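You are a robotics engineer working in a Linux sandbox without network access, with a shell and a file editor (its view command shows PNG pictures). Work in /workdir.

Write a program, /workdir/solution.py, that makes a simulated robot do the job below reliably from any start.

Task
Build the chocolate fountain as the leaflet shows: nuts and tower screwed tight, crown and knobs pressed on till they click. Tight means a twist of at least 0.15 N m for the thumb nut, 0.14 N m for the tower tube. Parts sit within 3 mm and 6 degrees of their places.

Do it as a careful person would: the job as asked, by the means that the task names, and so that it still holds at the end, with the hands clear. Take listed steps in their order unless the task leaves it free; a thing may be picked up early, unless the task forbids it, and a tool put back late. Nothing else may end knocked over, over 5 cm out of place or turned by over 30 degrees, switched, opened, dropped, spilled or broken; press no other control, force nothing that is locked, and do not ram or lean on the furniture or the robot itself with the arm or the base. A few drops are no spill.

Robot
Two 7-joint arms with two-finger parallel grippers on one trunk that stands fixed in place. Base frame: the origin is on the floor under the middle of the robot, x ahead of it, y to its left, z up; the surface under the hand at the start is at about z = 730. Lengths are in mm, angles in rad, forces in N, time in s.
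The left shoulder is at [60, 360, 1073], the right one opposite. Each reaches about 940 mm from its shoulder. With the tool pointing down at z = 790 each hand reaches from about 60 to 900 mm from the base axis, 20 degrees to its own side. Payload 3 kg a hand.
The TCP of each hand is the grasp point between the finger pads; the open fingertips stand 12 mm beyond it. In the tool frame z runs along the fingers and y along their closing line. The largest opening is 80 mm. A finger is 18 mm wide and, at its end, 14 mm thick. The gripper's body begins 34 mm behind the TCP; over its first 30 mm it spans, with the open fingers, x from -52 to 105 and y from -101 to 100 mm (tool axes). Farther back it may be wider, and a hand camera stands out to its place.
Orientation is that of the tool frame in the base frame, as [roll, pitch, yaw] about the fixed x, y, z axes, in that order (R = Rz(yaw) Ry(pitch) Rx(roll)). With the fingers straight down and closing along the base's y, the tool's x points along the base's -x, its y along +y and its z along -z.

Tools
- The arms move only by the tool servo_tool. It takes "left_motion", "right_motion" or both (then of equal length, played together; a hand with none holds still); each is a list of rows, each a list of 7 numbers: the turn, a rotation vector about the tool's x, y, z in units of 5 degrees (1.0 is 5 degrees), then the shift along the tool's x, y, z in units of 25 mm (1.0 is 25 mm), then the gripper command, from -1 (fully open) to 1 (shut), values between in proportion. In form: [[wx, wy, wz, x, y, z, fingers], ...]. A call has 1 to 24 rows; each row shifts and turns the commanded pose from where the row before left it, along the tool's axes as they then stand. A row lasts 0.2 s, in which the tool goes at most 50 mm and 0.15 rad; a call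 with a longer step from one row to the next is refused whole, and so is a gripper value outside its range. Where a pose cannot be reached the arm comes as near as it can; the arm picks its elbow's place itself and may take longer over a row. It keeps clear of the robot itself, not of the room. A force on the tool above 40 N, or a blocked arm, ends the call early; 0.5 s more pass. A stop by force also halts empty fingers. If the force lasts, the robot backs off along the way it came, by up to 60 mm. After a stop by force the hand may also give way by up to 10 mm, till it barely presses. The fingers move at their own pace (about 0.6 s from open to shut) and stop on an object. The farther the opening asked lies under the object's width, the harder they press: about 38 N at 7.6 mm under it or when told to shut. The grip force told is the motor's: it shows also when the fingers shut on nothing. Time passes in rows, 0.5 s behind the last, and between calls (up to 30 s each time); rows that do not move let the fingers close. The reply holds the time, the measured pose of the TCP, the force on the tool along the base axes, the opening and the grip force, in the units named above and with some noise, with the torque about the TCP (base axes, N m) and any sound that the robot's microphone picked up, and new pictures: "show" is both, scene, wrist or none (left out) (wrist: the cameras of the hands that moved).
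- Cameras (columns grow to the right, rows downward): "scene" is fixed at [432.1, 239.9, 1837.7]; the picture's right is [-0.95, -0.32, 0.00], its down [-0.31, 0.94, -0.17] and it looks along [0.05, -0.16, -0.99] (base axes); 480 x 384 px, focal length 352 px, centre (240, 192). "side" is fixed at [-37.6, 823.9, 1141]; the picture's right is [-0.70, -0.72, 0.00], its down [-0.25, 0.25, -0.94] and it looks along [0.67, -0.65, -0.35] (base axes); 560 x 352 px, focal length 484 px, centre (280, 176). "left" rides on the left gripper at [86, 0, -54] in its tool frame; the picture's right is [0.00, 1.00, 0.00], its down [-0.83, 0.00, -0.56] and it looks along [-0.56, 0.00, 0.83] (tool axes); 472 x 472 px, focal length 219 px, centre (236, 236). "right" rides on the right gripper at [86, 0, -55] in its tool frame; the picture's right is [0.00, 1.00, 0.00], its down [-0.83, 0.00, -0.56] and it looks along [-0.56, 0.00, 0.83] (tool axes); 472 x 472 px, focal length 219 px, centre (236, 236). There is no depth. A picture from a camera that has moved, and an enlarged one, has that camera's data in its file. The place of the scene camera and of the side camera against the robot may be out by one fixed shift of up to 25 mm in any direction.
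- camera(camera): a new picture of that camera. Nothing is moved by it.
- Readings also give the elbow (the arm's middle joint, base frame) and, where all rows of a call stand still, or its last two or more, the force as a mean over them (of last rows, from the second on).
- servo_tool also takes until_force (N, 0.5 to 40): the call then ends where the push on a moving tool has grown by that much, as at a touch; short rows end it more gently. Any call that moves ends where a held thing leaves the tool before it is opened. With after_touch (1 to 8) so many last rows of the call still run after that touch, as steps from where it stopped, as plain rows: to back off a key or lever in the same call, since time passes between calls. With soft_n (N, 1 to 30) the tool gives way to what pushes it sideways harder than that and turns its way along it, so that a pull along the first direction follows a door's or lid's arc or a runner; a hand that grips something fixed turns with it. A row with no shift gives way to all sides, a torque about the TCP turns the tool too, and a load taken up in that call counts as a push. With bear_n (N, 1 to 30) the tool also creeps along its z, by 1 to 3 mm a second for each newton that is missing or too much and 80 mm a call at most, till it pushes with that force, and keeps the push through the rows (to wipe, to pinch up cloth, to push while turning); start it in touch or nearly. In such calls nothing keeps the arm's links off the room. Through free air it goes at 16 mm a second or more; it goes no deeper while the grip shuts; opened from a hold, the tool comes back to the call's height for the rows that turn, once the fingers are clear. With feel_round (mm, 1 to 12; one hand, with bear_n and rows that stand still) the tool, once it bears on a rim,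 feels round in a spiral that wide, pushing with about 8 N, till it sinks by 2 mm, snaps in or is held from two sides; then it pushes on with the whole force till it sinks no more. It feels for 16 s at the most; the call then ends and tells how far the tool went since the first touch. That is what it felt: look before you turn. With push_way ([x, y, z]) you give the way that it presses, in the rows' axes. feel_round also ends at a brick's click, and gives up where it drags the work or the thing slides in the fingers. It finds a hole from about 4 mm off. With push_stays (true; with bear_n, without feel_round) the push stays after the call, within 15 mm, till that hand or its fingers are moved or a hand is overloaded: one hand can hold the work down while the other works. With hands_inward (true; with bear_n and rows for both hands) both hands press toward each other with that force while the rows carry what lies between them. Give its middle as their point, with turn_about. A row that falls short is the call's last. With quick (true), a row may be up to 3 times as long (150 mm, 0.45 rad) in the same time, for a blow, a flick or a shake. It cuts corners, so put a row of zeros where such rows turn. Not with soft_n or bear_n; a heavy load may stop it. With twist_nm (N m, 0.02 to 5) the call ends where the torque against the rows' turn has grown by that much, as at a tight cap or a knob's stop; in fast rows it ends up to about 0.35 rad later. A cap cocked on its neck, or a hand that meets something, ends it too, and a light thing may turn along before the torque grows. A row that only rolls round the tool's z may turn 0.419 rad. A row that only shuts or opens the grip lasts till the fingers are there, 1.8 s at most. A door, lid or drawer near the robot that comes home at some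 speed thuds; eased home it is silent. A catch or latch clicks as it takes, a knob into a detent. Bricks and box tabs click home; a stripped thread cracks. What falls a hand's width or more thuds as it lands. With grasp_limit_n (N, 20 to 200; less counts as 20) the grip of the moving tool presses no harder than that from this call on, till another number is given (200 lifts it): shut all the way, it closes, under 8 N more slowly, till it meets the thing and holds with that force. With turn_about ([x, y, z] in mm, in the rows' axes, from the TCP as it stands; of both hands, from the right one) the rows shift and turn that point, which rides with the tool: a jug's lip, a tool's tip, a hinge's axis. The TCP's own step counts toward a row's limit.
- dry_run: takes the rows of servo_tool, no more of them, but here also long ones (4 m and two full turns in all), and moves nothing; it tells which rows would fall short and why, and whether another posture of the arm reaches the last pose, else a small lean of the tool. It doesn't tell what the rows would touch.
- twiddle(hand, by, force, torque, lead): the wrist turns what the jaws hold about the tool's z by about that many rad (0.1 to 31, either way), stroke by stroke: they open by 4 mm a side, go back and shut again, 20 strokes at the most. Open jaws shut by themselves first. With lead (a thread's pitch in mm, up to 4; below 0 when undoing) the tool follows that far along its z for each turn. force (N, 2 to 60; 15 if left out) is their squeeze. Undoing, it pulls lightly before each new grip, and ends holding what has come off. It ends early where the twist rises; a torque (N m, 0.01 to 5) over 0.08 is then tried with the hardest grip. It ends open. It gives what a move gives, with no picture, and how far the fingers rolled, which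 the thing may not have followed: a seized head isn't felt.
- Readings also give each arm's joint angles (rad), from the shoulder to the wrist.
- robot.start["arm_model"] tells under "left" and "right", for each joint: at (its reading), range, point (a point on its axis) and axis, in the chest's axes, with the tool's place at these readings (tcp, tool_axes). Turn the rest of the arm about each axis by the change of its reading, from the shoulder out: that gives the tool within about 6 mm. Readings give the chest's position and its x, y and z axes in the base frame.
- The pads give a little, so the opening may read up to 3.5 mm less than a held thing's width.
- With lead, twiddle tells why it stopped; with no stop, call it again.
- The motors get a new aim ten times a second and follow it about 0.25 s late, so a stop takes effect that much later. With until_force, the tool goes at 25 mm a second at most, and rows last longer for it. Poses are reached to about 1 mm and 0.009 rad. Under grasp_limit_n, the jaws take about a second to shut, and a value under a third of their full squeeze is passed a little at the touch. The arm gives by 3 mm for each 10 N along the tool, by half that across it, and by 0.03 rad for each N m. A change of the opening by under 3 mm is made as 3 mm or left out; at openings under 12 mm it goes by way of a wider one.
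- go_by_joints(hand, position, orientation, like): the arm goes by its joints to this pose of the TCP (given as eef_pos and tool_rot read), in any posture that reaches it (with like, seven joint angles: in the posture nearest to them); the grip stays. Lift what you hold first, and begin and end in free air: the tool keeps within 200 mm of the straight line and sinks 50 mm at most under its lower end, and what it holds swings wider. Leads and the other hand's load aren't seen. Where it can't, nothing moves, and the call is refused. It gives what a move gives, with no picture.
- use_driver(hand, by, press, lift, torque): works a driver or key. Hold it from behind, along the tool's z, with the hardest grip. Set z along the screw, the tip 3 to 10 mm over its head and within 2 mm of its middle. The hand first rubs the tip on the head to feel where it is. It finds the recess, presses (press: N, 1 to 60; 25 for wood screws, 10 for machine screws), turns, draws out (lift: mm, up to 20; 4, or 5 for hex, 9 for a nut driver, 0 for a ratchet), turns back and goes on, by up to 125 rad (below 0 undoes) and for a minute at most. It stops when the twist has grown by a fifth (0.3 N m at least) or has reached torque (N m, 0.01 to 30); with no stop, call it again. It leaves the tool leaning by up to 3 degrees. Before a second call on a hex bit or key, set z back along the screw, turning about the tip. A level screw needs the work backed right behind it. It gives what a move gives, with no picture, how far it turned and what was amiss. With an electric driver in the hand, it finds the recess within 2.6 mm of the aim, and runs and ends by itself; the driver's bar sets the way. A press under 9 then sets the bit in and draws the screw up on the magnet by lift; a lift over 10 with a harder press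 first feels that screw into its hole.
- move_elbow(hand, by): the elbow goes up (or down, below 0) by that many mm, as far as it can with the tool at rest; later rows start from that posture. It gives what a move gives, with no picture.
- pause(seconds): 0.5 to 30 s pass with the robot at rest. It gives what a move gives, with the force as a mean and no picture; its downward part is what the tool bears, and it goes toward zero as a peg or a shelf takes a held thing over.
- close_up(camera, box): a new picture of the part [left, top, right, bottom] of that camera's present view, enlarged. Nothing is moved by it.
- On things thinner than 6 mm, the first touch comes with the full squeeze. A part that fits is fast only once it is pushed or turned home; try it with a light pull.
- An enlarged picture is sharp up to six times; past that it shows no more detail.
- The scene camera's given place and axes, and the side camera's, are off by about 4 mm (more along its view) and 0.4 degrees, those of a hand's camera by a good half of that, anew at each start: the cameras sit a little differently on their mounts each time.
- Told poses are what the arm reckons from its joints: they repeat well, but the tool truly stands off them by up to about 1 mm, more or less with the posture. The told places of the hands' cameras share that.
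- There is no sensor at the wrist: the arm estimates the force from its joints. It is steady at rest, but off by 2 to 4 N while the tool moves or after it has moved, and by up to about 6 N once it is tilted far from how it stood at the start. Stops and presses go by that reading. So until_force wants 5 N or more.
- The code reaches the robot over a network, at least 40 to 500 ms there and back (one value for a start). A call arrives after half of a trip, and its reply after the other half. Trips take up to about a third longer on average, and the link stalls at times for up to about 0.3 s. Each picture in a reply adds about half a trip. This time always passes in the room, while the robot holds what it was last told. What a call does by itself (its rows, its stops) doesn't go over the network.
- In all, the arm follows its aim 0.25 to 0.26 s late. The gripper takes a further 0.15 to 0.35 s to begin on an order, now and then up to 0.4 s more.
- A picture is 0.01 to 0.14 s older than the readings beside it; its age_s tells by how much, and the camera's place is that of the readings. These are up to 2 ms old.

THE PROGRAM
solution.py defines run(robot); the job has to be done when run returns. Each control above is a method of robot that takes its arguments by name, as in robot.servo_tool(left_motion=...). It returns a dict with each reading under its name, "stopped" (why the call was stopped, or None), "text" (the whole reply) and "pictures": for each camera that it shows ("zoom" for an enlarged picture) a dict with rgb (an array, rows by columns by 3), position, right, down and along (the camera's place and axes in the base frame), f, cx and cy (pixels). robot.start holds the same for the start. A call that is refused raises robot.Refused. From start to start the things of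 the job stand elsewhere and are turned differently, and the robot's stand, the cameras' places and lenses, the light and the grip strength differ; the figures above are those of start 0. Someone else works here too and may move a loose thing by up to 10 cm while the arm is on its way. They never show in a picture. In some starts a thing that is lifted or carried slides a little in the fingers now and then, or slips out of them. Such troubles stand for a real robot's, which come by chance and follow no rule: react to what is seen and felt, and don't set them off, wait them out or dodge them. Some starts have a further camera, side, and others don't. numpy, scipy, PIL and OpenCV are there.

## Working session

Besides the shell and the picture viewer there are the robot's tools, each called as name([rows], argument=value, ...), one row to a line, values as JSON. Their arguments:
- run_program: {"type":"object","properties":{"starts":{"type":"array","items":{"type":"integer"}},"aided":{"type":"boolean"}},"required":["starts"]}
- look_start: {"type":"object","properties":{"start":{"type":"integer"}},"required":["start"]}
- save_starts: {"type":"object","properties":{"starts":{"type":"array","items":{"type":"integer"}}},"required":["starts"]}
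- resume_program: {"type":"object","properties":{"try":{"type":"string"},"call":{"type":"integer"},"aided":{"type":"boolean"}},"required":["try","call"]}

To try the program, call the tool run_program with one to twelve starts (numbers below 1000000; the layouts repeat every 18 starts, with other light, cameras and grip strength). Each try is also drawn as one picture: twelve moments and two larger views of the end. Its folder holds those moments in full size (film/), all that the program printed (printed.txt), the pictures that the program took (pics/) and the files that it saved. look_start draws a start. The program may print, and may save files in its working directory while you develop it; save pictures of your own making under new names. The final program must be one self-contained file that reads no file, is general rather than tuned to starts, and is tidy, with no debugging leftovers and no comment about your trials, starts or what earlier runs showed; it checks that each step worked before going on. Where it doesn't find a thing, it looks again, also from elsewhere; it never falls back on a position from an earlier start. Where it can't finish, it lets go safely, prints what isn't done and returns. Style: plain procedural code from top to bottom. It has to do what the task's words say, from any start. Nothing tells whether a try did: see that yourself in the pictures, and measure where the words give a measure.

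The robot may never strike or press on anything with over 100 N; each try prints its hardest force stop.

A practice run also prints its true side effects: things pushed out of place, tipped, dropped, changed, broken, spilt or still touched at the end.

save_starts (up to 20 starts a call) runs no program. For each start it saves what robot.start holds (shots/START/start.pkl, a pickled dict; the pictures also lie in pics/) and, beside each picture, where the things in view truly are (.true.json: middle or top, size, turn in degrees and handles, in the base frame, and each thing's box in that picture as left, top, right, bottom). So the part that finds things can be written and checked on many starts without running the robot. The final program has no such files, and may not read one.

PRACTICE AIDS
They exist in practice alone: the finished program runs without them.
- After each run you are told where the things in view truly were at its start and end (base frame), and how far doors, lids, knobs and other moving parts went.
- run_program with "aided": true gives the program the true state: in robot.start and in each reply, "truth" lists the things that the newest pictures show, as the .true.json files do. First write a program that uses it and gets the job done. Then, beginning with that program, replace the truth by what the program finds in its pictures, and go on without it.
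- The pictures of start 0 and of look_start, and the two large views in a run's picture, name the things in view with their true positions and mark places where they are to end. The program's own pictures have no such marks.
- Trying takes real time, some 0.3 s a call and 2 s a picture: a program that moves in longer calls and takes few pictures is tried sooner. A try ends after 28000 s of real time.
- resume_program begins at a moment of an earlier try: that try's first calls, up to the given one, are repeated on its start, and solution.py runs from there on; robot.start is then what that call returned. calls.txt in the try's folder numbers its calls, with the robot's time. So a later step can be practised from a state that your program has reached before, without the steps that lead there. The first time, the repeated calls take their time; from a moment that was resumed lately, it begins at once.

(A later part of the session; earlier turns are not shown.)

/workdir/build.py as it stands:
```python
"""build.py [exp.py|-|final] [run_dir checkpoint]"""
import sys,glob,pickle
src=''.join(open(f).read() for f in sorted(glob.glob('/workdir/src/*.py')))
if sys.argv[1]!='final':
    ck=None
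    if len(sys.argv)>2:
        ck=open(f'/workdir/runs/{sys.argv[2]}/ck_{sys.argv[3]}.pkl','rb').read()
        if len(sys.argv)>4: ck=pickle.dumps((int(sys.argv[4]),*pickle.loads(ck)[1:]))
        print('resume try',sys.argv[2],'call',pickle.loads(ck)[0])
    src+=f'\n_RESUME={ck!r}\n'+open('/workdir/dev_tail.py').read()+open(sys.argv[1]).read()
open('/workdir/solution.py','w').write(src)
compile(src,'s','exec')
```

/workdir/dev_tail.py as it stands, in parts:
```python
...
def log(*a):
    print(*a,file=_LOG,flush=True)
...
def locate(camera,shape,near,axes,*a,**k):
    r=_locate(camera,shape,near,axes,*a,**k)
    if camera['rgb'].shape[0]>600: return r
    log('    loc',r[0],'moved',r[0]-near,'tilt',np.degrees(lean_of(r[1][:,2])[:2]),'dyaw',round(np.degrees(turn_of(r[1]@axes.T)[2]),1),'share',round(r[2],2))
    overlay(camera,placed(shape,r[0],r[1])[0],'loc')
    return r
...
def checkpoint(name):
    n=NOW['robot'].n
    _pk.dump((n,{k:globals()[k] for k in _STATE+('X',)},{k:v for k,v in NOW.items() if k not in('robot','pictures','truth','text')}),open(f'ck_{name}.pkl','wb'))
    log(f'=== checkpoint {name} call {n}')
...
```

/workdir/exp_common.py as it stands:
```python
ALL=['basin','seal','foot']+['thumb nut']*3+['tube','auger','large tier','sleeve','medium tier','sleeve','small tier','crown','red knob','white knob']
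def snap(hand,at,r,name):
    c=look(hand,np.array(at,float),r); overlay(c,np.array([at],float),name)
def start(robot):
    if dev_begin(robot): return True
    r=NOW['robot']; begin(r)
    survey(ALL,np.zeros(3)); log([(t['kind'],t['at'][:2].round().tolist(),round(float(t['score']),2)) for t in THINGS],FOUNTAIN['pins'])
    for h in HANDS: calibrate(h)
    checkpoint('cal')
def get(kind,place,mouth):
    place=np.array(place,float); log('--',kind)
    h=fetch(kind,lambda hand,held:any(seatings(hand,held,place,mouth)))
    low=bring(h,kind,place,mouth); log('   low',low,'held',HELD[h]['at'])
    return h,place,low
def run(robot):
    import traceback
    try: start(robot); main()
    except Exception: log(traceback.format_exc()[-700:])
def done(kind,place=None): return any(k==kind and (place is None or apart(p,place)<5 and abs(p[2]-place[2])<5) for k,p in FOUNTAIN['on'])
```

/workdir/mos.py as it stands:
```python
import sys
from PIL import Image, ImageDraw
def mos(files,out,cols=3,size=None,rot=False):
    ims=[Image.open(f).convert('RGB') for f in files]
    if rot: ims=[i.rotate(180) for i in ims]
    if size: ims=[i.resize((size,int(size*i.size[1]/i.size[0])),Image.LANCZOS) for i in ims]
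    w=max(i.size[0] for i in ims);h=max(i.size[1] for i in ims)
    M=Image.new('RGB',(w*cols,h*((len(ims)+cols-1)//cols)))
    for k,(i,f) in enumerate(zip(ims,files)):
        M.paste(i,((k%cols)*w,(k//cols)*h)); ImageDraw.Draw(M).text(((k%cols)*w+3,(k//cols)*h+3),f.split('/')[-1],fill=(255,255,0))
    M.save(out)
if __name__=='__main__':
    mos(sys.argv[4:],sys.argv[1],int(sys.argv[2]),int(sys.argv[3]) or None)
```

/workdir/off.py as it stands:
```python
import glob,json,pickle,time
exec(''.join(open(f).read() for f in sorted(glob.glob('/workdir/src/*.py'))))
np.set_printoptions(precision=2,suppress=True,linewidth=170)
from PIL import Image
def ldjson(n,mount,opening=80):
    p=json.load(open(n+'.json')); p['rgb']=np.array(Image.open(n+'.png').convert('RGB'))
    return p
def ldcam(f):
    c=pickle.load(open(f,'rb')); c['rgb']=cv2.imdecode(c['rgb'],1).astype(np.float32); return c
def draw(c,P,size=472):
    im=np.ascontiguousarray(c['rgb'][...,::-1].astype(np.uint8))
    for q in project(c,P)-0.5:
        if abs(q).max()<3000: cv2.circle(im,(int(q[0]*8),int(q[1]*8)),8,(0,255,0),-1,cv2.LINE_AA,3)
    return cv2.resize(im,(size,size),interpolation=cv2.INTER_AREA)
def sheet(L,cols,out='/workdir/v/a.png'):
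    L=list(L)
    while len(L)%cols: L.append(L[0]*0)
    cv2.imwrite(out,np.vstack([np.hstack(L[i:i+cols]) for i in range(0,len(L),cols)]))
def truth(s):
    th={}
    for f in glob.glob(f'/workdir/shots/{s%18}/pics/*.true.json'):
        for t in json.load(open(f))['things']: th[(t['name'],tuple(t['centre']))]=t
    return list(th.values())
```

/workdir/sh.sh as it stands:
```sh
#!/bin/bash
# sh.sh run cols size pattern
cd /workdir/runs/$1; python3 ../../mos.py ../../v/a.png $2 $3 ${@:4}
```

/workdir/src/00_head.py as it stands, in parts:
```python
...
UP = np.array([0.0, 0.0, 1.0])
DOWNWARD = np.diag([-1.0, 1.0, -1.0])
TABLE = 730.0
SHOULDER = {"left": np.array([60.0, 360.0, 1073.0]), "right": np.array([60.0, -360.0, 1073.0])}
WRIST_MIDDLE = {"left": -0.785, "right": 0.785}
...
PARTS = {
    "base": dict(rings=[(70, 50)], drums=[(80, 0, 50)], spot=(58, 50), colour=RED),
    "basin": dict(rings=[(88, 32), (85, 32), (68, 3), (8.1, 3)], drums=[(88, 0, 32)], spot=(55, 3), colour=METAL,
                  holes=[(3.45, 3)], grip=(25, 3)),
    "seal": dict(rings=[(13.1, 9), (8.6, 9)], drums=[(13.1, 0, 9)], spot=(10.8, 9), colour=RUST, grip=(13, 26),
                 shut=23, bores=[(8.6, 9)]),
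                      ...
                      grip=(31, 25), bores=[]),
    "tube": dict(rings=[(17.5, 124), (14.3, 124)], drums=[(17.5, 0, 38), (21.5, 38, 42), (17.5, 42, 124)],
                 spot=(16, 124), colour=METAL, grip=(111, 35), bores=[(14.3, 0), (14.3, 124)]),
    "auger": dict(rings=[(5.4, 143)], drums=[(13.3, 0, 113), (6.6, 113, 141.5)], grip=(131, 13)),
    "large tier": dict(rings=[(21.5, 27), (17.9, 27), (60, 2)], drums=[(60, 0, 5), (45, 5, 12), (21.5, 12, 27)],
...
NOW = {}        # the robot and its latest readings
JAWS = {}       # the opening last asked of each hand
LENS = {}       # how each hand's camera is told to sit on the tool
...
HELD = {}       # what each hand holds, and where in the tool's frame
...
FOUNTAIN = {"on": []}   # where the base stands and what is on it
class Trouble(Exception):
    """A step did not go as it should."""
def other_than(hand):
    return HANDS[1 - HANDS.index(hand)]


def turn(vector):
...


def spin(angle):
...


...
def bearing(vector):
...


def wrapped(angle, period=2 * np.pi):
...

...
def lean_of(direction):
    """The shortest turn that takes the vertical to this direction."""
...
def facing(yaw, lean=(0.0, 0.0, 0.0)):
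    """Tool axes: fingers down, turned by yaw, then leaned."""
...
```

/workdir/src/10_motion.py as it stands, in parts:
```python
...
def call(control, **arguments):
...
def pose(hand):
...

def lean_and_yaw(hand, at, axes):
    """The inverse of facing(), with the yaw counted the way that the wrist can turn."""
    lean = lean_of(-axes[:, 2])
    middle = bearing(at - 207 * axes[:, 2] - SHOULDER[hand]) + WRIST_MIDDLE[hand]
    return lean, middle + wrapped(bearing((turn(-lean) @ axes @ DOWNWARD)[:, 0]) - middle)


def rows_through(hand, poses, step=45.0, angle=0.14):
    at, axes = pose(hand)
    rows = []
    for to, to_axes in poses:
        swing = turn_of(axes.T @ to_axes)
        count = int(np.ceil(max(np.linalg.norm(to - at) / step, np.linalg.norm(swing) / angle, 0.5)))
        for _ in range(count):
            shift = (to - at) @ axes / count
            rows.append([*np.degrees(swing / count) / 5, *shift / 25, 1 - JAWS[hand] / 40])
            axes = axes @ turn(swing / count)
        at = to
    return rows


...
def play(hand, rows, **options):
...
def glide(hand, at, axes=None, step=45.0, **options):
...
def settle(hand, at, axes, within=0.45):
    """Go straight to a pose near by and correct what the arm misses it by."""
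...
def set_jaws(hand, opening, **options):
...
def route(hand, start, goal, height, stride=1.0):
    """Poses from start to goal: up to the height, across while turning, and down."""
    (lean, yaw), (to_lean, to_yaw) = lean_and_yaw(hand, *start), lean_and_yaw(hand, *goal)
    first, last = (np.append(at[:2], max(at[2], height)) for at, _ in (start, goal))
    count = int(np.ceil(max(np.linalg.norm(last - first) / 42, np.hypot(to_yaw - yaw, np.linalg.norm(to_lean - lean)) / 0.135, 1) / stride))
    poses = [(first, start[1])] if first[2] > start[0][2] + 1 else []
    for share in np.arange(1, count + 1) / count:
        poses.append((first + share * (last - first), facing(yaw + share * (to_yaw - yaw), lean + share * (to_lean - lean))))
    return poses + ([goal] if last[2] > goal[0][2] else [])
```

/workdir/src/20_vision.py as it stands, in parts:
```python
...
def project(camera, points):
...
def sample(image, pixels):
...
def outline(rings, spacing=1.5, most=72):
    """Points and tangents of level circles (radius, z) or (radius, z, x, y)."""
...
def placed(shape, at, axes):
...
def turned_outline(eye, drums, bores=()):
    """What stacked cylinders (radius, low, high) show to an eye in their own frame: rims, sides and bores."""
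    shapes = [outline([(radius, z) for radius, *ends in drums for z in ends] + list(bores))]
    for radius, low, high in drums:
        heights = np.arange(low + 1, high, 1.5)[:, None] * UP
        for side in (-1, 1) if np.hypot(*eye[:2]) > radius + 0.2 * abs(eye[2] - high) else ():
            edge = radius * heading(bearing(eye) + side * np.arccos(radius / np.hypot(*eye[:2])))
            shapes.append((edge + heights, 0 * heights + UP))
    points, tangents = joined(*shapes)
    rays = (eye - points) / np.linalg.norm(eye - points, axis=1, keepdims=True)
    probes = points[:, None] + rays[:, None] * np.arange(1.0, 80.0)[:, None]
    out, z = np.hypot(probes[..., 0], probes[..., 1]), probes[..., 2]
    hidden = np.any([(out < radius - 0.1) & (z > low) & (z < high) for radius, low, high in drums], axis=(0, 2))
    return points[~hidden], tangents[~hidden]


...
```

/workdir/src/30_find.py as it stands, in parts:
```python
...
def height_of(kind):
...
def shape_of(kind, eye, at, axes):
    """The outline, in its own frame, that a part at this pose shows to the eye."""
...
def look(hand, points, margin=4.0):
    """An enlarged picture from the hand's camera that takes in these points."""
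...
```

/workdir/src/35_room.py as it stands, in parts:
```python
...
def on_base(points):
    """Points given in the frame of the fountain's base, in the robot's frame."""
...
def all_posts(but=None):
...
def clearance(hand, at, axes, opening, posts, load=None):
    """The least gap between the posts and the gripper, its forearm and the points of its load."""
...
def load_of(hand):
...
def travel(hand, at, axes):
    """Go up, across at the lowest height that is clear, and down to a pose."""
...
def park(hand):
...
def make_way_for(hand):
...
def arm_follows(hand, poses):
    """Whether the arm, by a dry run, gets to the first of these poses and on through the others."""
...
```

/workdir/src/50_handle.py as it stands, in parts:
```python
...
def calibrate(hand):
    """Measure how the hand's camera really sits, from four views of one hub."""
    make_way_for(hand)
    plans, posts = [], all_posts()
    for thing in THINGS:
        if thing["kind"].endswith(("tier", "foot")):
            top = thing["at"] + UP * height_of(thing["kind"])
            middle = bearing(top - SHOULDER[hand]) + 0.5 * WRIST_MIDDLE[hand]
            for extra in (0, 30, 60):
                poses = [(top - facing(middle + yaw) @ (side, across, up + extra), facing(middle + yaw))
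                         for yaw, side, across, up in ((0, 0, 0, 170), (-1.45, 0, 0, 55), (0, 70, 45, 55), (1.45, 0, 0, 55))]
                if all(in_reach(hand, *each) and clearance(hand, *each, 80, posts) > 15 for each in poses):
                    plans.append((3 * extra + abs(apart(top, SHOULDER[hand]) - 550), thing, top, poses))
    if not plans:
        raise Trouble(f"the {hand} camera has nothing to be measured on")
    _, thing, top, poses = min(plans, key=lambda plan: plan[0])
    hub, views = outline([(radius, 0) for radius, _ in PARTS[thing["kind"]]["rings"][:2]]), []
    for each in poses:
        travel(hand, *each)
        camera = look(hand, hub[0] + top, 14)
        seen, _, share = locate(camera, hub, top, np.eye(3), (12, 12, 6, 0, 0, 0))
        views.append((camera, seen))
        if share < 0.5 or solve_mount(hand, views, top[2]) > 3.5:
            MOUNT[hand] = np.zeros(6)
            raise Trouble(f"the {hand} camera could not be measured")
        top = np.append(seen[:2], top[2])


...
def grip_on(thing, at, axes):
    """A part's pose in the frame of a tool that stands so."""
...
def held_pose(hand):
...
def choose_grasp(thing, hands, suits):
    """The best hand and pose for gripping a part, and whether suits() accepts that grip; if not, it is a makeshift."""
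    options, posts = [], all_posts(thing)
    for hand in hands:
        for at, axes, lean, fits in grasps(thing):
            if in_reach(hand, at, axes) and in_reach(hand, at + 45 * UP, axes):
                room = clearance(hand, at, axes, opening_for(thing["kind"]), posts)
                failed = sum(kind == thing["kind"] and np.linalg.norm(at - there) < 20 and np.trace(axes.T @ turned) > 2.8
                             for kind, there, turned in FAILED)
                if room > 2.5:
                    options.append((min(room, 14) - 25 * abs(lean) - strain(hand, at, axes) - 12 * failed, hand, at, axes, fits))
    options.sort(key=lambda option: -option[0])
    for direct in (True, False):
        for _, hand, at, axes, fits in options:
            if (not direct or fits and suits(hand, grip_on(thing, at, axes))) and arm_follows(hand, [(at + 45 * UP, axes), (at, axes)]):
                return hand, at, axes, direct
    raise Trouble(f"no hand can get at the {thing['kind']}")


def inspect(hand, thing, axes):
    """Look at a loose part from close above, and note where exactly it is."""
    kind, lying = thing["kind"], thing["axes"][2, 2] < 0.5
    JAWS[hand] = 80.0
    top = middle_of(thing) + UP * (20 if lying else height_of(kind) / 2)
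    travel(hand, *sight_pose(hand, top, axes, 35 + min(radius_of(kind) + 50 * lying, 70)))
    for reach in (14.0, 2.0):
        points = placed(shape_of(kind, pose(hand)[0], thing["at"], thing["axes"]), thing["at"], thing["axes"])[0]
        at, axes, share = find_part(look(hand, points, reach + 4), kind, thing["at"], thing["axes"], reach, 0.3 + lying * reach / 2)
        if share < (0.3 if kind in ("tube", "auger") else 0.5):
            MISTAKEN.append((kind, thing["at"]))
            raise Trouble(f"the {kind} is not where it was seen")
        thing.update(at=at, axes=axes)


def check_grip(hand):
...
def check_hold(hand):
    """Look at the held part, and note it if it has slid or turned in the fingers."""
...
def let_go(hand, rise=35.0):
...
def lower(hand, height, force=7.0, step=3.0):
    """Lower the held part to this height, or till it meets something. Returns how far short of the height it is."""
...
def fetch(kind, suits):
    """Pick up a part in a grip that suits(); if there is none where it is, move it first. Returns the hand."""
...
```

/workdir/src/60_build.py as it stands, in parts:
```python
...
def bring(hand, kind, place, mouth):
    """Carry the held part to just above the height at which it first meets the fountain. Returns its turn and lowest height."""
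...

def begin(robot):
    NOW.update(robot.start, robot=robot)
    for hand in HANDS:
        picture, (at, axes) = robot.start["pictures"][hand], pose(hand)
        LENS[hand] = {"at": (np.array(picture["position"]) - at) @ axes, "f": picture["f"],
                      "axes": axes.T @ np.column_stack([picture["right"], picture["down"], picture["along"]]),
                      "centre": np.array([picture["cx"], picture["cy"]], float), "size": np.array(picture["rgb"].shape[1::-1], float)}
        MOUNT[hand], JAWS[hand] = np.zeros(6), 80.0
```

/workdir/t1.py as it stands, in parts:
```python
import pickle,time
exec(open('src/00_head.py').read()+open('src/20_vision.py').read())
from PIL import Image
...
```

resume_program(try="020_start0", call=133)

```text
start 0: the program ran to its end; ended at 446 s after 27 calls; force stops 0; side effects: none; picture: runs/021_start0/film.png
truly, at the start (base frame, mm): fountain base middle [639.0, 150.0, 767.0], turned -93.0 degrees; fountain basin middle [546.0, 359.0, 746.0], turned -90.0 degrees; shaft seal middle [808.0, 211.0, 734.0], turned -132.0 degrees; tower foot middle [747.0, 308.0, 741.0], turned -159.0 degrees; auger middle [700.0, -89.0, 814.0], turned -97.0 degrees; large tier middle [717.0, 490.0, 743.0], turned -103.0 degrees; spacer sleeve middle [448.0, 507.0, 737.0], turned 115.0 degrees; medium tier middle [731.0, -229.0, 742.0], turned 170.0 degrees; spacer sleeve middle [581.0, 494.0, 737.0], turned 118.0 degrees; small tier middle [483.0, -222.0, 741.0], turned 45.0 degrees; thumb nut middle [491.0, 191.0, 745.0], turned 139.0 degrees; thumb nut middle [482.0, 239.0, 745.0], turned 177.0 degrees; thumb nut middle [485.0, -94.0, 745.0], turned 112.0 degrees; tower tube middle [563.0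, -50.0, 750.0], turned 117.0 degrees; crown middle [447.0, -18.0, 745.0], turned -8.0 degrees; heat knob middle [490.0, 59.0, 739.0], turned 150.0 degrees
truly, at the end (base frame, mm): fountain base middle [639.0, 150.0, 767.0], turned -94.0 degrees; fountain basin middle [670.0, 147.0, 796.0], turned -93.0 degrees; shaft seal middle [670.0, 147.0, 787.0], turned -107.0 degrees; tower foot middle [681.0, 146.0, 794.0], turned -94.0 degrees; auger middle [700.0, -89.0, 814.0], turned -97.0 degrees; large tier middle [717.0, 490.0, 743.0], turned -103.0 degrees; spacer sleeve middle [448.0, 507.0, 737.0], turned 115.0 degrees; medium tier middle [731.0, -229.0, 742.0], turned 170.0 degrees; spacer sleeve middle [581.0, 494.0, 737.0], turned 118.0 degrees; small tier middle [483.0, -222.0, 741.0], turned 45.0 degrees; thumb nut middle [491.0, 191.0, 745.0], turned 139.0 degrees; thumb nut middle [482.0, 239.0, 745.0], turned 177.0 degrees; thumb nut middle [714.0, 145.0, 802.0], turned 52.0 degrees; tower tube middle [563.0, -50.0, 750.0], turned 117.0 degrees; crown middle [447.0, -18.0, 745.0], turned -8.0 degrees; heat knob middle [490.0, 59.0, 739.0], turned 150.0 degrees
```

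```bash
cd /workdir; grep -E 'twid|keys|short|===|Error|Trouble' runs/021_start0/log.txt | cut -c1-600
```

```text
#134 twidd by=12.0 force=15 torque=0.25 lead=0.8 t375 [714.4 145.4 820.5] F[0.1 1.  0.6] M[-0.25  0.11 -0.16] o38.0 g0.1 fingers rolled: 2.217 | strokes: 3 | stopped: the twist at the wrist rose to the torque asked for
   keys {'stopped': 'the twist at the wrist rose to the torque asked for', 't': 375.1, 'fingers rolled': 2.217, 'strokes': 3}
#135 twidd by=12.0 force=15 torque=0.25 lead=0.8 t435 [715.1 144.  821.4] F[-0.4  1.1  1.1] M[-0.07 -0.05 -0.19] o38.0 g0.0 fingers rolled: 8.744 | strokes: 7
   keys {'stopped': None, 't': 435.4, 'fingers rolled': 8.744, 'strokes': 7}
=== checkpoint nut1 call 136
#137 dry left hand would fall short: row 1, 2, 3, 4, 5, 6, 7, 8, 9, 10, 11, 12, 13 (row 1: joint 7 at its end (1 is at the shoulder); short by 7.0 mm and 0.035 rad; another posture of the arm reaches the last 
#138 dry left hand would fall short: row 1, 2, 3, 4, 5, 6, 7, 8, 9, 10, 11, 12 (row 1: joint 7 at its end (1 is at the shoulder); short by 6.0 mm and 0.035 rad; another posture of the arm reaches the last pose
#139 dry left hand would fall short: row 1, 2, 3, 4, 5, 6, 7, 8, 9, 10 (row 1: joint 7 at its end (1 is at the shoulder); short by 20.0 mm and 0.157 rad; another posture of the arm reaches the last pose)
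#140 dry left hand would fall short: row 1, 2, 3, 4, 5, 6, 7, 8, 9, 10, 11 (row 1: joint 7 at its end (1 is at the shoulder); short by 4.0 mm and 0.017 rad; another posture of the arm reaches the last pose)
#141 dry left hand would fall short: row 2, 3, 4, 5, 6, 7, 8, 9 (row 2: joint 2, 7 at its end (1 is at the shoulder); short by 37.0 mm and 0.262 rad; another posture of the arm reaches the last pose)
#142 dry left hand would fall short: row 1, 2, 3, 4, 5, 6, 7, 8, 9, 10 (row 1: joint 7 at its end (1 is at the shoulder); short by 3.0 mm and 0.017 rad; another posture of the arm reaches the last pose)
#143 dry left hand would fall short: row 2, 3, 4, 5, 6, 7, 8 (row 2: joint 7 at its end (1 is at the shoulder); short by 46.0 mm and 0.244 rad; another posture of the arm reaches the last pose)
#144 dry left hand would fall short: row 3, 4, 5, 6, 7, 8, 9, 10 (row 3: joint 7 at its end (1 is at the shoulder); short by 18.0 mm and 0.07 rad; another posture of the arm reaches the last pose)
#145 dry left hand would fall short: row 1, 2, 3, 4, 5, 6, 7 (row 1: joint 7 at its end (1 is at the shoulder); short by 24.0 mm and 0.314 rad; another posture of the arm reaches the last pose)
#146 dry left hand would fall short: row 1, 2, 3, 4, 5, 6, 7, 8, 9 (row 1: joint 7 at its end (1 is at the shoulder); short by 19.0 mm and 0.175 rad; another posture of the arm reaches the last pose)
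#147 dry left hand would fall short: row 1, 2, 3, 4, 5, 6, 7, 8, 9 (row 1: joint 7 at its end (1 is at the shoulder); short by 18.0 mm and 0.192 rad; another posture of the arm reaches the last pose)
#148 dry left hand would fall short: row 1, 2, 3, 4, 5, 6, 7 (row 1: joint 7 at its end (1 is at the shoulder); short by 23.0 mm and 0.314 rad; another posture of the arm reaches the last pose)
#149 dry left hand would fall short: row 1, 2, 3, 4, 5, 6, 7 (row 1: joint 7 at its end (1 is at the shoulder); short by 23.0 mm and 0.314 rad; another posture of the arm reaches the last pose)
#150 dry right hand would fall short: row 9, 10, 11 (row 9: the arm would meet the other arm; short by 13.0 mm and 0.035 rad; another posture of the arm reaches the last pose)
#151 dry left hand would fall short: row 1, 2, 3, 4, 5, 6, 7, 8, 9, 10, 11, 12, 13 (row 1: joint 7 at its end (1 is at the shoulder); short by 7.0 mm and 0.035 rad; another posture of the arm reaches the last 
#152 dry right hand would fall short: row 9, 10, 11 (row 9: the arm would meet the other arm; short by 13.0 mm and 0.017 rad; another posture of the arm reaches the last pose)
#153 dry left hand would fall short: row 1, 2, 3, 4, 5, 6, 7, 8, 9, 10, 11, 12 (row 1: joint 7 at its end (1 is at the shoulder); short by 6.0 mm and 0.035 rad; another posture of the arm reaches the last pose
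#154 dry right hand would fall short: row 9, 10, 11 (row 9: the arm would meet the other arm; short by 12.0 mm and 0.0 rad; another posture of the arm reaches the last pose)
#155 dry right hand would fall short: row 9, 10, 11 (row 9: the arm would meet the other arm; short by 13.0 mm and 0.035 rad; another posture of the arm reaches the last pose)
#156 dry left hand would fall short: row 1, 2, 3, 4, 5, 6, 7, 8, 9, 10 (row 1: joint 7 at its end (1 is at the shoulder); short by 20.0 mm and 0.157 rad; another posture of the arm reaches the last pose)
#157 dry left hand would fall short: row 1, 2, 3, 4, 5, 6, 7, 8, 9, 10, 11, 12, 13 (row 1: joint 7 at its end (1 is at the shoulder); short by 7.0 mm and 0.035 rad; another posture of the arm reaches the last 
#158 dry left hand would fall short: row 1, 2, 3, 4, 5, 6, 7, 8, 9, 10, 11, 12 (row 1: joint 7 at its end (1 is at the shoulder); short by 4.0 mm and 0.017 rad; another posture of the arm reaches the last pose
#160 servo left=16 t445 [695.3 166.5 867.4] F[-0.7  0.5  0.6] M[-0.14 -0.04 -0.23] o38.0 g0.1 left hand out of reach, approached as far as the arm can: row 1 (row 1: joint 7 at its end (1 is at the shoulder); short by 7.0 mm and 0.017 rad)
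    raise Trouble(f"the {hand} hand did not get where it was sent")
<run_path>.Trouble: the left hand did not get where it was sent
```

```bash
cd /workdir; python3 - <<'E'
p='src/10_motion.py'; s=open(p).read()
a=s.index('def lean_and_yaw'); b=s.index('def rows_through')
s=s[:a]+'''def wrist_roll(hand):
    """How far the last joint stands from the middle of its range, counted as a yaw."""
    return np.sign(SHOULDER[hand][1]) * NOW[hand + "_joint angles"][6] - WRIST_MIDDLE[hand]


def lean_and_yaw(hand, at, axes, roll=0.0):
    """The inverse of facing(), with the yaw counted the way that the wrist can turn: nearest to this roll."""
    lean = lean_of(-axes[:, 2])
    near = bearing(at - 207 * axes[:, 2] - SHOULDER[hand]) + WRIST_MIDDLE[hand] + roll
    return lean, near + wrapped(bearing((turn(-lean) @ axes @ DOWNWARD)[:, 0]) - near)


'''+s[b:]
s=s.replace("lean_and_yaw(hand, *start), lean","lean_and_yaw(hand, *start, wrist_roll(hand)), lean")
open(p,'w').write(s)
p='src/50_handle.py'; s=open(p).read()
s=s.replace('''            if (not direct or fits and suits(hand, grip_on(thing, at, axes))) and arm_follows(hand, [(at + 45 * UP, axes), (at, axes)]):
                return hand, at, axes, direct
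''','''            if not direct or fits and suits(hand, grip_on(thing, at, axes)):
                make_way_for(hand)
                if arm_follows(hand, [(at + 45 * UP, axes), (at, axes)]):
                    return hand, at, axes, direct
''')
s=s.replace('''        make_way_for(hand)
        inspect(''','''        inspect(''')
s=s.rstrip('\n')+'''


def pass_over(giver):
    """Hand the tube, held across its middle, to the other hand, which takes it by its upper end. Returns that hand."""
    taker, posts = other_than(giver), all_posts()
    side = np.sign(SHOULDER[taker][1])
    giving, taking = (facing(way * np.pi / 2, (way * np.pi / 4, 0, 0)) for way in (side, -side))
    for height in np.arange(170.0, 330.0, 10.0):
        end = np.array([480.0, 0.0, TABLE + height])
        there = end - giving @ (HELD[giver]["at"] + HELD[giver]["axes"][:, 2] * height_of("tube"))
        if min(clearance(giver, there, giving, 50, posts, load_of(giver)), clearance(taker, end, taking, 80, posts)) > 30:
            break
    travel(giver, there, giving)
    check_hold(giver)
    at, axes = held_pose(giver)
    JAWS[taker] = 60.0
    travel(taker, at + axes[:, 2] * (height_of("tube") + 30), taking)
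    shape = shape_of("tube", pose(taker)[0] + taking @ LENS[taker]["at"], at, axes)
    at, axes, share = locate(look(taker, placed(shape, at, axes)[0], 8), shape, at, axes, (5, 5, 4, 0.05, 0.05, 0), axes)
    if share < 0.3:
        raise Trouble("the tube was not seen in the other hand")
    taking = taking @ turn(lean_of(-axes[:, 2] @ taking))
    grip = at + axes[:, 2] * PARTS["tube"]["grip"][0]
    settle(taker, grip + axes[:, 2] * 35, taking, 1.0)
    if glide(taker, grip, step=6.0, until_force=9)["stopped"]:
        raise Trouble("the fingers met something on their way to the tube")
    settle(taker, grip, taking, 0.6)
    set_jaws(taker, 0)
    HELD[taker] = grip_on({"kind": "tube", "at": at, "axes": axes}, *pose(taker))
    HELD[taker]["at"][1] = 0
    check_grip(taker)
    set_jaws(giver, 60)
    del HELD[giver]
    glide(giver, pose(giver)[0] - 70 * giving[:, 2], step=25.0)
    park(giver)
    return taker


'''
open(p,'w').write(s)
p='src/60_build.py'; s=open(p).read()
s=s.replace('''def begin(robot):''','''def screw_home(hand, pitch, torque):
    """Turn the part between the fingers till it is tight, and take the hand away. Returns how far it was turned."""
    turned = 0.0
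    for _ in range(8):
        reply = call("twiddle", hand=hand, by=12.0, force=30, torque=torque, lead=pitch)
        turned += reply["fingers rolled"]
        if reply["stopped"]:
            break
    JAWS[hand] = NOW[hand + "_opening"]
    HELD.pop(hand)
    at, axes = pose(hand)
    excess = wrist_roll(hand) - np.clip(wrist_roll(hand), -2, 2)
    play(hand, rows_through(hand, [(at + 35 * UP, axes), (at + 35 * UP, spin(-excess) @ axes)], 20.0))
    return turned


def begin(robot):''')
open(p,'w').write(s)
E
(cat exp_common.py; cat <<'E'
def main():
    kind,place,mouth='tube',np.array([0,0,58.]),76
    h=fetch('tube',lambda *a:True)
    checkpoint('tubeup')
    h=pass_over(h); checkpoint('passed')
    low=bring(h,kind,place,mouth); log(HELD[h])
    log('   short',lower(h,TABLE+50,step=2)-8)
    checkpoint('tubedown')
    snap(h,on_base(place+15*UP),30,'tube')
    log('turned',screw_home(h,2.0,0.25))
    snap(h,on_base(place+60*UP),60,'tube')
    checkpoint('tube')
E
) > e8.py; python3 build.py e8.py 018_start0 foot
```

```text
resume try 018_start0 call 110
```

resume_program(try="018_start0", call=110)

```text
start 0: the program ran to its end; ended at 322 s after 34 calls; force stops 0; side effects: none; picture: runs/022_start0/film.png
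truly, at the start (base frame, mm): fountain base middle [639.0, 150.0, 767.0], turned -93.0 degrees; fountain basin middle [546.0, 359.0, 746.0], turned -90.0 degrees; shaft seal middle [808.0, 211.0, 734.0], turned -132.0 degrees; tower foot middle [747.0, 308.0, 741.0], turned -159.0 degrees; auger middle [700.0, -89.0, 814.0], turned -97.0 degrees; large tier middle [717.0, 490.0, 743.0], turned -103.0 degrees; spacer sleeve middle [448.0, 507.0, 737.0], turned 115.0 degrees; medium tier middle [731.0, -229.0, 742.0], turned 170.0 degrees; spacer sleeve middle [581.0, 494.0, 737.0], turned 118.0 degrees; small tier middle [483.0, -222.0, 741.0], turned 45.0 degrees; thumb nut middle [491.0, 191.0, 745.0], turned 139.0 degrees; thumb nut middle [482.0, 239.0, 745.0], turned 177.0 degrees; thumb nut middle [485.0, -94.0, 745.0], turned 112.0 degrees; tower tube middle [563.0, -50.0, 750.0], turned 117.0 degrees; crown middle [447.0, -18.0, 745.0], turned -8.0 degrees; heat knob middle [490.0, 59.0, 739.0], turned 150.0 degrees
truly, at the end (base frame, mm): fountain base middle [639.0, 150.0, 767.0], turned -93.0 degrees; fountain basin middle [670.0, 147.0, 796.0], turned -93.0 degrees; shaft seal middle [671.0, 148.0, 787.0], turned -102.0 degrees; tower foot middle [682.0, 148.0, 794.0], turned -93.0 degrees; auger middle [700.0, -89.0, 814.0], turned -97.0 degrees; large tier middle [717.0, 490.0, 743.0], turned -103.0 degrees; spacer sleeve middle [448.0, 507.0, 737.0], turned 115.0 degrees; medium tier middle [731.0, -229.0, 742.0], turned 170.0 degrees; spacer sleeve middle [581.0, 494.0, 737.0], turned 118.0 degrees; small tier middle [483.0, -222.0, 741.0], turned 45.0 degrees; thumb nut middle [491.0, 191.0, 745.0], turned 139.0 degrees; thumb nut middle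 [482.0, 239.0, 745.0], turned 177.0 degrees; thumb nut middle [485.0, -94.0, 745.0], turned 112.0 degrees; tower tube middle [671.0, 149.0, 854.0], turned -114.0 degrees; crown middle [447.0, -18.0, 745.0], turned -8.0 degrees; heat knob middle [490.0, 59.0, 739.0], turned 150.0 degrees
```

```bash
cd /workdir; cat runs/022_start0/log.txt | cut -c1-230; ./sh.sh 022_start0 6 300 'o*.jpg'
```

```text
#111 servo left=15 t180 [ 380.2  520.8 1061.3] F[0.  0.6 0.7] M[-0.12  0.05 -0.07] o52.8 g0.0 
#112 dry every row is in reach
#113 servo right=16 t185 [595.1 -26.7 874.5] F[ 1.6 -1.2  0.3] M[ 0.04  0.19 -0.29] o79.9 g0.1 
    loc [511.16 -84.77 753.65] moved [ 1.54 -0.57  0.48] tilt [-52.73  77.41] dyaw 0.3 share 0.74
    loc [511.26 -84.82 753.77] moved [ 0.1  -0.05  0.12] tilt [-52.78  77.4 ] dyaw 0.0 share 0.72
#116 dry every row is in reach
#117 servo right=5 t188 [559.4 -51.8 795.2] F[ 2.1 -0.1  1.1] M[-0.13  0.34 -0.27] o46.9 g0.0 
#118 servo right=8 until_force=9 t190 [558.5 -52.2 750.7] F[ 2.7 -1.   1. ] M[0.06 0.33 0.13] o46.9 g0.0 
#119 servo right=1 t192 [558.6 -52.2 750.8] F[ 2.4 -1.2  1.1] M[0.09 0.3  0.13] o33.7 g37.4 
#120 servo right=3 t194 [558.7 -52.1 789.5] F[ 1.  -0.9 -0.8] M[ 0.05  0.1  -0.22] o33.7 g38.1 
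=== checkpoint tubeup call 120
#121 servo right=12 t197 [480.1 -48.2 853.6] F[ 1.1  0.5 -1. ] M[-0.23  0.33 -0.08] o33.7 g37.6 
    loc [479.47 -88.13 812.02] moved [-0.63 -0.13  0.01] tilt [-43.94   0.4 ] dyaw -0.2 share 0.57
    loc [479.53 -88.14 811.91] moved [-0.56 -0.14 -0.11] tilt [-43.37   0.22] dyaw -0.0 share 0.63
#123 servo left=16 t202 [479.3  19.1 922. ] F[-1.1  0.9  3.3] M[0.24 0.01 0.2 ] o60.1 g0.0 
    loc [480.95 -88.98 811.47] moved [ 1.49 -0.85 -0.55] tilt [-44.33   0.05] dyaw 0.2 share 0.57
#125 servo left=3 t204 [481.4  13.2 916.7] F[-2.3  0.6  4. ] M[ 0.41 -0.18  0.01] o60.1 g0.0 
#126 servo left=6 until_force=9 t206 [480.7 -12.3 890.7] F[-1.6  1.9  3.2] M[ 0.14 -0.02  0.02] o60.1 g0.1 
#127 servo left=3 t207 [480.3 -11.3 891. ] F[-2.1  0.4  4.1] M[ 0.33 -0.01  0.05] o60.1 g0.0 
#128 servo left=3 t209 [481.3 -11.  891.1] F[-2.2  1.3  3.5] M[ 0.22 -0.05 -0.08] o60.1 g0.2 
#129 servo left=1 t210 [481.  -11.  891.1] F[-3.8  1.   3.5] M[ 0.25  0.02 -0.05] o34.3 g38.1 
#130 servo right=1 t212 [480.1 -47.7 853.3] F[-0.3 -0.4  0.5] M[-0.08  0.11 -0.25] o59.7 g0.2 
#131 servo right=3 t213 [479.8 -97.3 902.9] F[0.7 0.7 0.6] M[-0.14  0.13 -0.13] o59.7 g0.0 
#132 servo right=16 t217 [ 380.2 -520.  1059.5] F[ 2.1 -0.6  0.7] M[ 0.01  0.33 -0.12] o59.7 g0.0 
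=== checkpoint passed call 132
#133 servo left=11 t221 [668.5 106.3 931. ] F[-1.1 -0.5  0.3] M[ 0.02 -0.05 -0.09] o34.3 g37.9 
    loc [670.8  147.81 730.01] moved [-0.34 -0.61  0.01] tilt [-0.  0.] dyaw 0.0 share 0.71
    loc [670.8  147.81 730.01] moved [-0.35 -0.61  0.01] tilt [-0.  0.] dyaw 0.0 share 0.71
    loc [668.63 103.63 819.71] moved [ 0.59 -1.7   0.16] tilt [-0.9  -0.11] dyaw 0.0 share 0.52
    loc [668.58 104.   820.09] moved [ 0.54 -1.34  0.54] tilt [-0.51 -0.04] dyaw 0.2 share 0.55
#136 servo left=6 t224 [671.  148.5 921.8] F[ 0.   1.1 -0.3] M[-0.12  0.2  -0.12] o34.3 g38.3 
    loc [671.31 148.71 810.74] moved [0.18 1.09 0.26] tilt [ 0.86 -0.05] dyaw 0.0 share 0.58
    loc [671.27 151.27 810.54] moved [0.14 3.65 0.06] tilt [ 3.79 -0.17] dyaw -0.2 share 0.52
#138 servo left=3 t226 [670.7 148.9 922.3] F[-1.   0.1 -0.1] M[ 0.14 -0.02 -0.15] o34.3 g38.5 
{'kind': 'tube', 'at': array([  0.22,   0.81, 111.05]), 'axes': array([[ 0.87,  0.5 , -0.02],
       [ 0.5 , -0.87, -0.  ],
       [-0.02, -0.  , -1.  ]])}
#139 servo left=16 until_force=7.0 t228 [670.8 149.  911. ] F[-0.1  0.7  0. ] M[ 0.02 -0.07 -0.1 ] o34.3 g38.3 stopped in row 9 (left hand): the force on the tool changed by as much as was asked; the commanded pose now lies on the
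   short 11.947386777850397
=== checkpoint tubedown call 139
#141 twidd by=12.0 force=30 torque=0.25 lead=2.0 t272 [672.2 150.9 906.4] F[-1.2 -0.3  0.1] M[0.12 0.04 0.03] o53.1 g0.0 fingers rolled: 12.008 | strokes: 5
#142 twidd by=12.0 force=30 torque=0.25 lead=2.0 t320 [671.5 150.8 906. ] F[-0.9 -0.4  1.6] M[-0.1  -0.01  0.08] o52.5 g0.1 fingers rolled: 6.912 | strokes: 5 | stopped: the twist at the wrist rose to the torque asked for
#143 servo left=3 t321 [671.8 150.7 941.1] F[ 0.1  0.2 -0.3] M[-0.15  0.06 -0.21] o52.5 g0.1 
turned 18.919999999999998
=== checkpoint tube call 144
```

View /workdir/v/a.png

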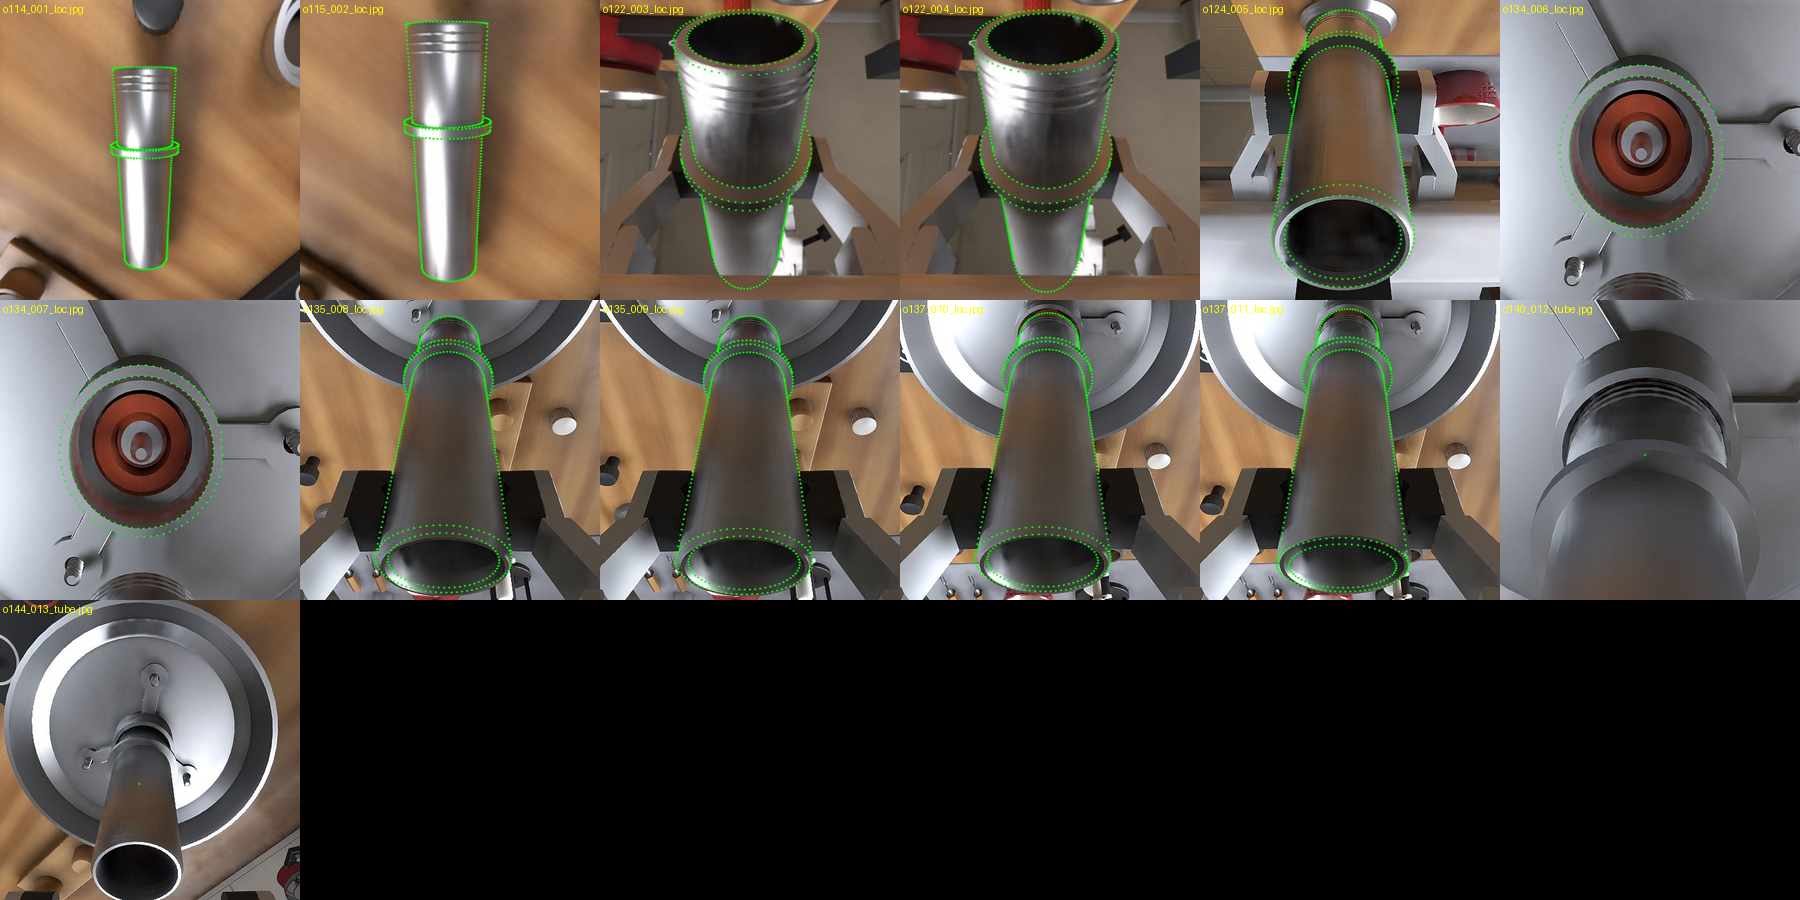

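```bash
cd /workdir; cat > t13.py <<'E'
exec(open('off.py').read())
PARTS['tube'].update(drums=[(16.2,0,1),(17.5,2,38),(21.5,38,42),(17.5,42,121),(15.6,123,124)],bores=[(14.3,0),(14.5,124)])
ims=[]
for f,at,lean in (('c114',(511.2,-84.8,753.7),(-52.8,77.4)),('c122',(479.5,-88.1,812),(-43.5,.3)),('c124',(480.9,-89,811.5),(-44.3,0)),('c137',(671.3,148.7,810.7),(0,0))):
    c=ldcam(f'runs/022_start0/{f}.pkl'); at=np.array(at); A=turn(np.radians([*lean,0]))
    sh=shape_of('tube',c['at'],at,A); a,B,s=locate(c,sh,at,A,(3,3,3,.03,.03,0),A); print(f,a-at,s)
    c2=dict(c,rgb=cv2.resize(np.sqrt(c['rgb']/255)*255,None,fx=3,fy=3,interpolation=cv2.INTER_CUBIC),f=c['f']*3,centre=c['centre']*3)
    im=draw(c2,placed(sh,a,B)[0],1416)
    for z in ((0,) if f=='c122' else (124,) if f!='c114' else (0,124)):
        x,y=np.clip(project(c2,a+B[:,2]*z),380,1036).astype(int); r=380 if f!='c114' else 200
        x,y=np.clip(project(c2,a+B[:,2]*z),r,1416-r).astype(int); ims.append(cv2.resize(im[y-r:y+r,x-r:x+r],(400,400),interpolation=cv2.INTER_AREA))
sheet(ims,5)
E
python3 t13.py
```

```text
c114 [0.07 0.03 0.39] 0.5242105263157895
c122 [-0.02 -0.3  -0.05] 0.7176470588235294
c124 [0.2  2.8  0.64] 0.5255319148936171
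c137 [-0.07  0.93  1.84] 0.5840909090909091
```

View /workdir/v/a.png

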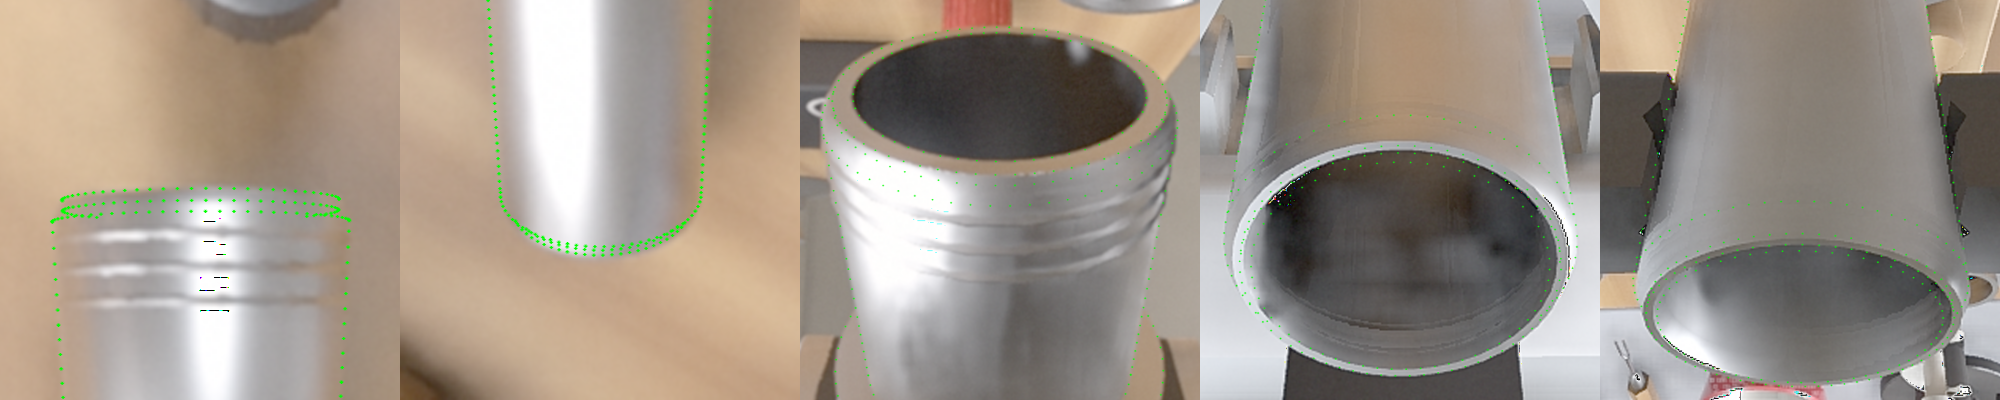

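```bash
cd /workdir; cat >> off.py <<'E'
def scan(c,at,A,z,r0,r1):
    L=np.sqrt(c['rgb'].mean(2)+10); rs=np.arange(r0,r1,.05); an=np.linspace(0,6.28,180)
    P=at+np.stack([rs[:,None]*np.cos(an),rs[:,None]*np.sin(an),z+0*rs[:,None]*an],-1)@A.T
    g=abs(np.gradient(sample(L,project(c,P)),axis=0)); g=np.minimum(g,np.percentile(g,90)).mean(1)
    return [(round(float(rs[i]),2),round(float(g[i]/g.max()),2)) for i in range(3,len(g)-3) if g[i]==g[i-3:i+4].max() and g[i]>.5*g.max()]
E
python3 - <<'E'
exec(open('off.py').read())
for f,at,lean in (('c124',(480.9,-89,811.5),(-44.3,0)),('c137',(671.3,148.7,810.7),(0,0)),('c144',(671.3,149.5,792),(0,0))):
    c=ldcam(f'runs/022_start0/{f}.pkl'); at=np.array(at); A=turn(np.radians([*lean,0]))
    for rr in ((16.3,15.2),(16.6,15.5),(16.9,15.7)):
        a,B,s=locate(c,outline([(r,124) for r in rr]),at,A,(3,3,4,0,0,0),A); print(f,rr,(a-at)@A,round(s,2),scan(c,a,B,124,13,19))
E
```

```text
c124 (16.3, 15.2) [ 0.1  -0.59  1.5 ] 0.95 [(15.25, 1.0), (16.35, 0.92)]
c124 (16.6, 15.5) [ 0.05 -1.65  0.47] 0.97 [(15.45, 1.0), (16.5, 0.91)]
c124 (16.9, 15.7) [ 0.08 -2.58 -0.47] 0.87 [(15.65, 1.0), (16.75, 0.87)]
c137 (16.3, 15.2) [ 0.31 -1.71  1.45] 0.7 [(15.2, 1.0), (16.2, 0.92)]
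c137 (16.6, 15.5) [ 0.31 -2.54  1.18] 0.62 [(15.4, 1.0), (16.45, 0.97)]
c137 (16.9, 15.7) [ 0.34 -3.12  1.01] 0.5 [(15.7, 1.0), (16.65, 0.91)]
c144 (16.3, 15.2) [ 0.21 -0.82  0.37] 1.0 [(15.15, 1.0), (16.3, 0.95)]
c144 (16.6, 15.5) [ 0.8  -1.54 -0.43] 0.91 [(15.3, 1.0), (16.45, 0.98)]
c144 (16.9, 15.7) [ 1.36 -2.47 -1.36] 0.95 [(15.45, 1.0), (16.7, 0.96)]
```

```bash
cd /workdir; python3 - <<'E'
p='src/00_head.py'; s=open(p).read()
a=s.index('    "tube": dict('); b=s.index('    "auger": dict(')
s=s[:a]+'''    "tube": dict(rings=[(16.2, 124.5), (15.1, 124.5)], grip=(111, 35), bores=[(14.3, 0), (15.1, 124.5)],
                 drums=[(16.2, 0, 2), (17.5, 2, 38), (21.5, 38, 42), (17.5, 42, 120), (16.2, 120, 124.5)]),
'''+s[b:]
open(p,'w').write(s)
p='src/20_vision.py'; s=open(p).read()
s=s.replace('''    shapes = [outline([(radius, z) for radius, *ends in drums for z in ends] + list(bores))]
''','''    rims = [(radius, z) for radius, *ends in drums for z in ends]
    rims = [(radius, z) for radius, z in rims if not any(z == level and 0 < abs(radius - other) < 2 for other, level in rims)]
    shapes = [outline(rims + list(bores))]
''')
open(p,'w').write(s)
E
(cat exp_common.py; cat <<'E'
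def height(h,kind,z):
    at=on_base((0,0,z)); sh=outline(PARTS[kind]['rings'][:2])
    c=look(h,placed(sh,at,np.eye(3))[0],25)
    a,A,s=locate(c,sh,at,np.eye(3),(1,1,12,0,0,0)); log('   HEIGHT',kind,a[2]-TABLE,s); return a[2]-TABLE
def main():
    HELD.clear(); FOUNTAIN['on'].append(('tube',np.array([0,0,62.])))
    h,place,low=get('auger',(0,0,63),187)
    checkpoint('augerup')
    log('   short',lower(h,TABLE+low-5,step=4)-5); snap(h,on_base((0,0,190)),25,'auger')
    let_go(h); snap(h,on_base((0,0,190)),25,'auger'); FOUNTAIN['on'].append(('auger',place)); checkpoint('auger')
    z=91
    for kind in ('large tier','sleeve','medium tier','sleeve','small tier'):
        h,place,low=get(kind,(0,0,z-{'large tier':0,'sleeve':0,'medium tier':11,'small tier':9}[kind]),207)
        log('   short',lower(h,TABLE+low,step=3)); snap(h,on_base((0,0,190)),35,'tier')
        let_go(h,50); z=height(h,kind,place[2]); FOUNTAIN['on'].append((kind,np.array([0,0,z]))); z+=height_of(kind)
        checkpoint(kind.replace(' ','')+str(len(FOUNTAIN['on'])))
E
) > e9.py; python3 build.py e9.py 022_start0 tube
```

```text
resume try 022_start0 call 144
```

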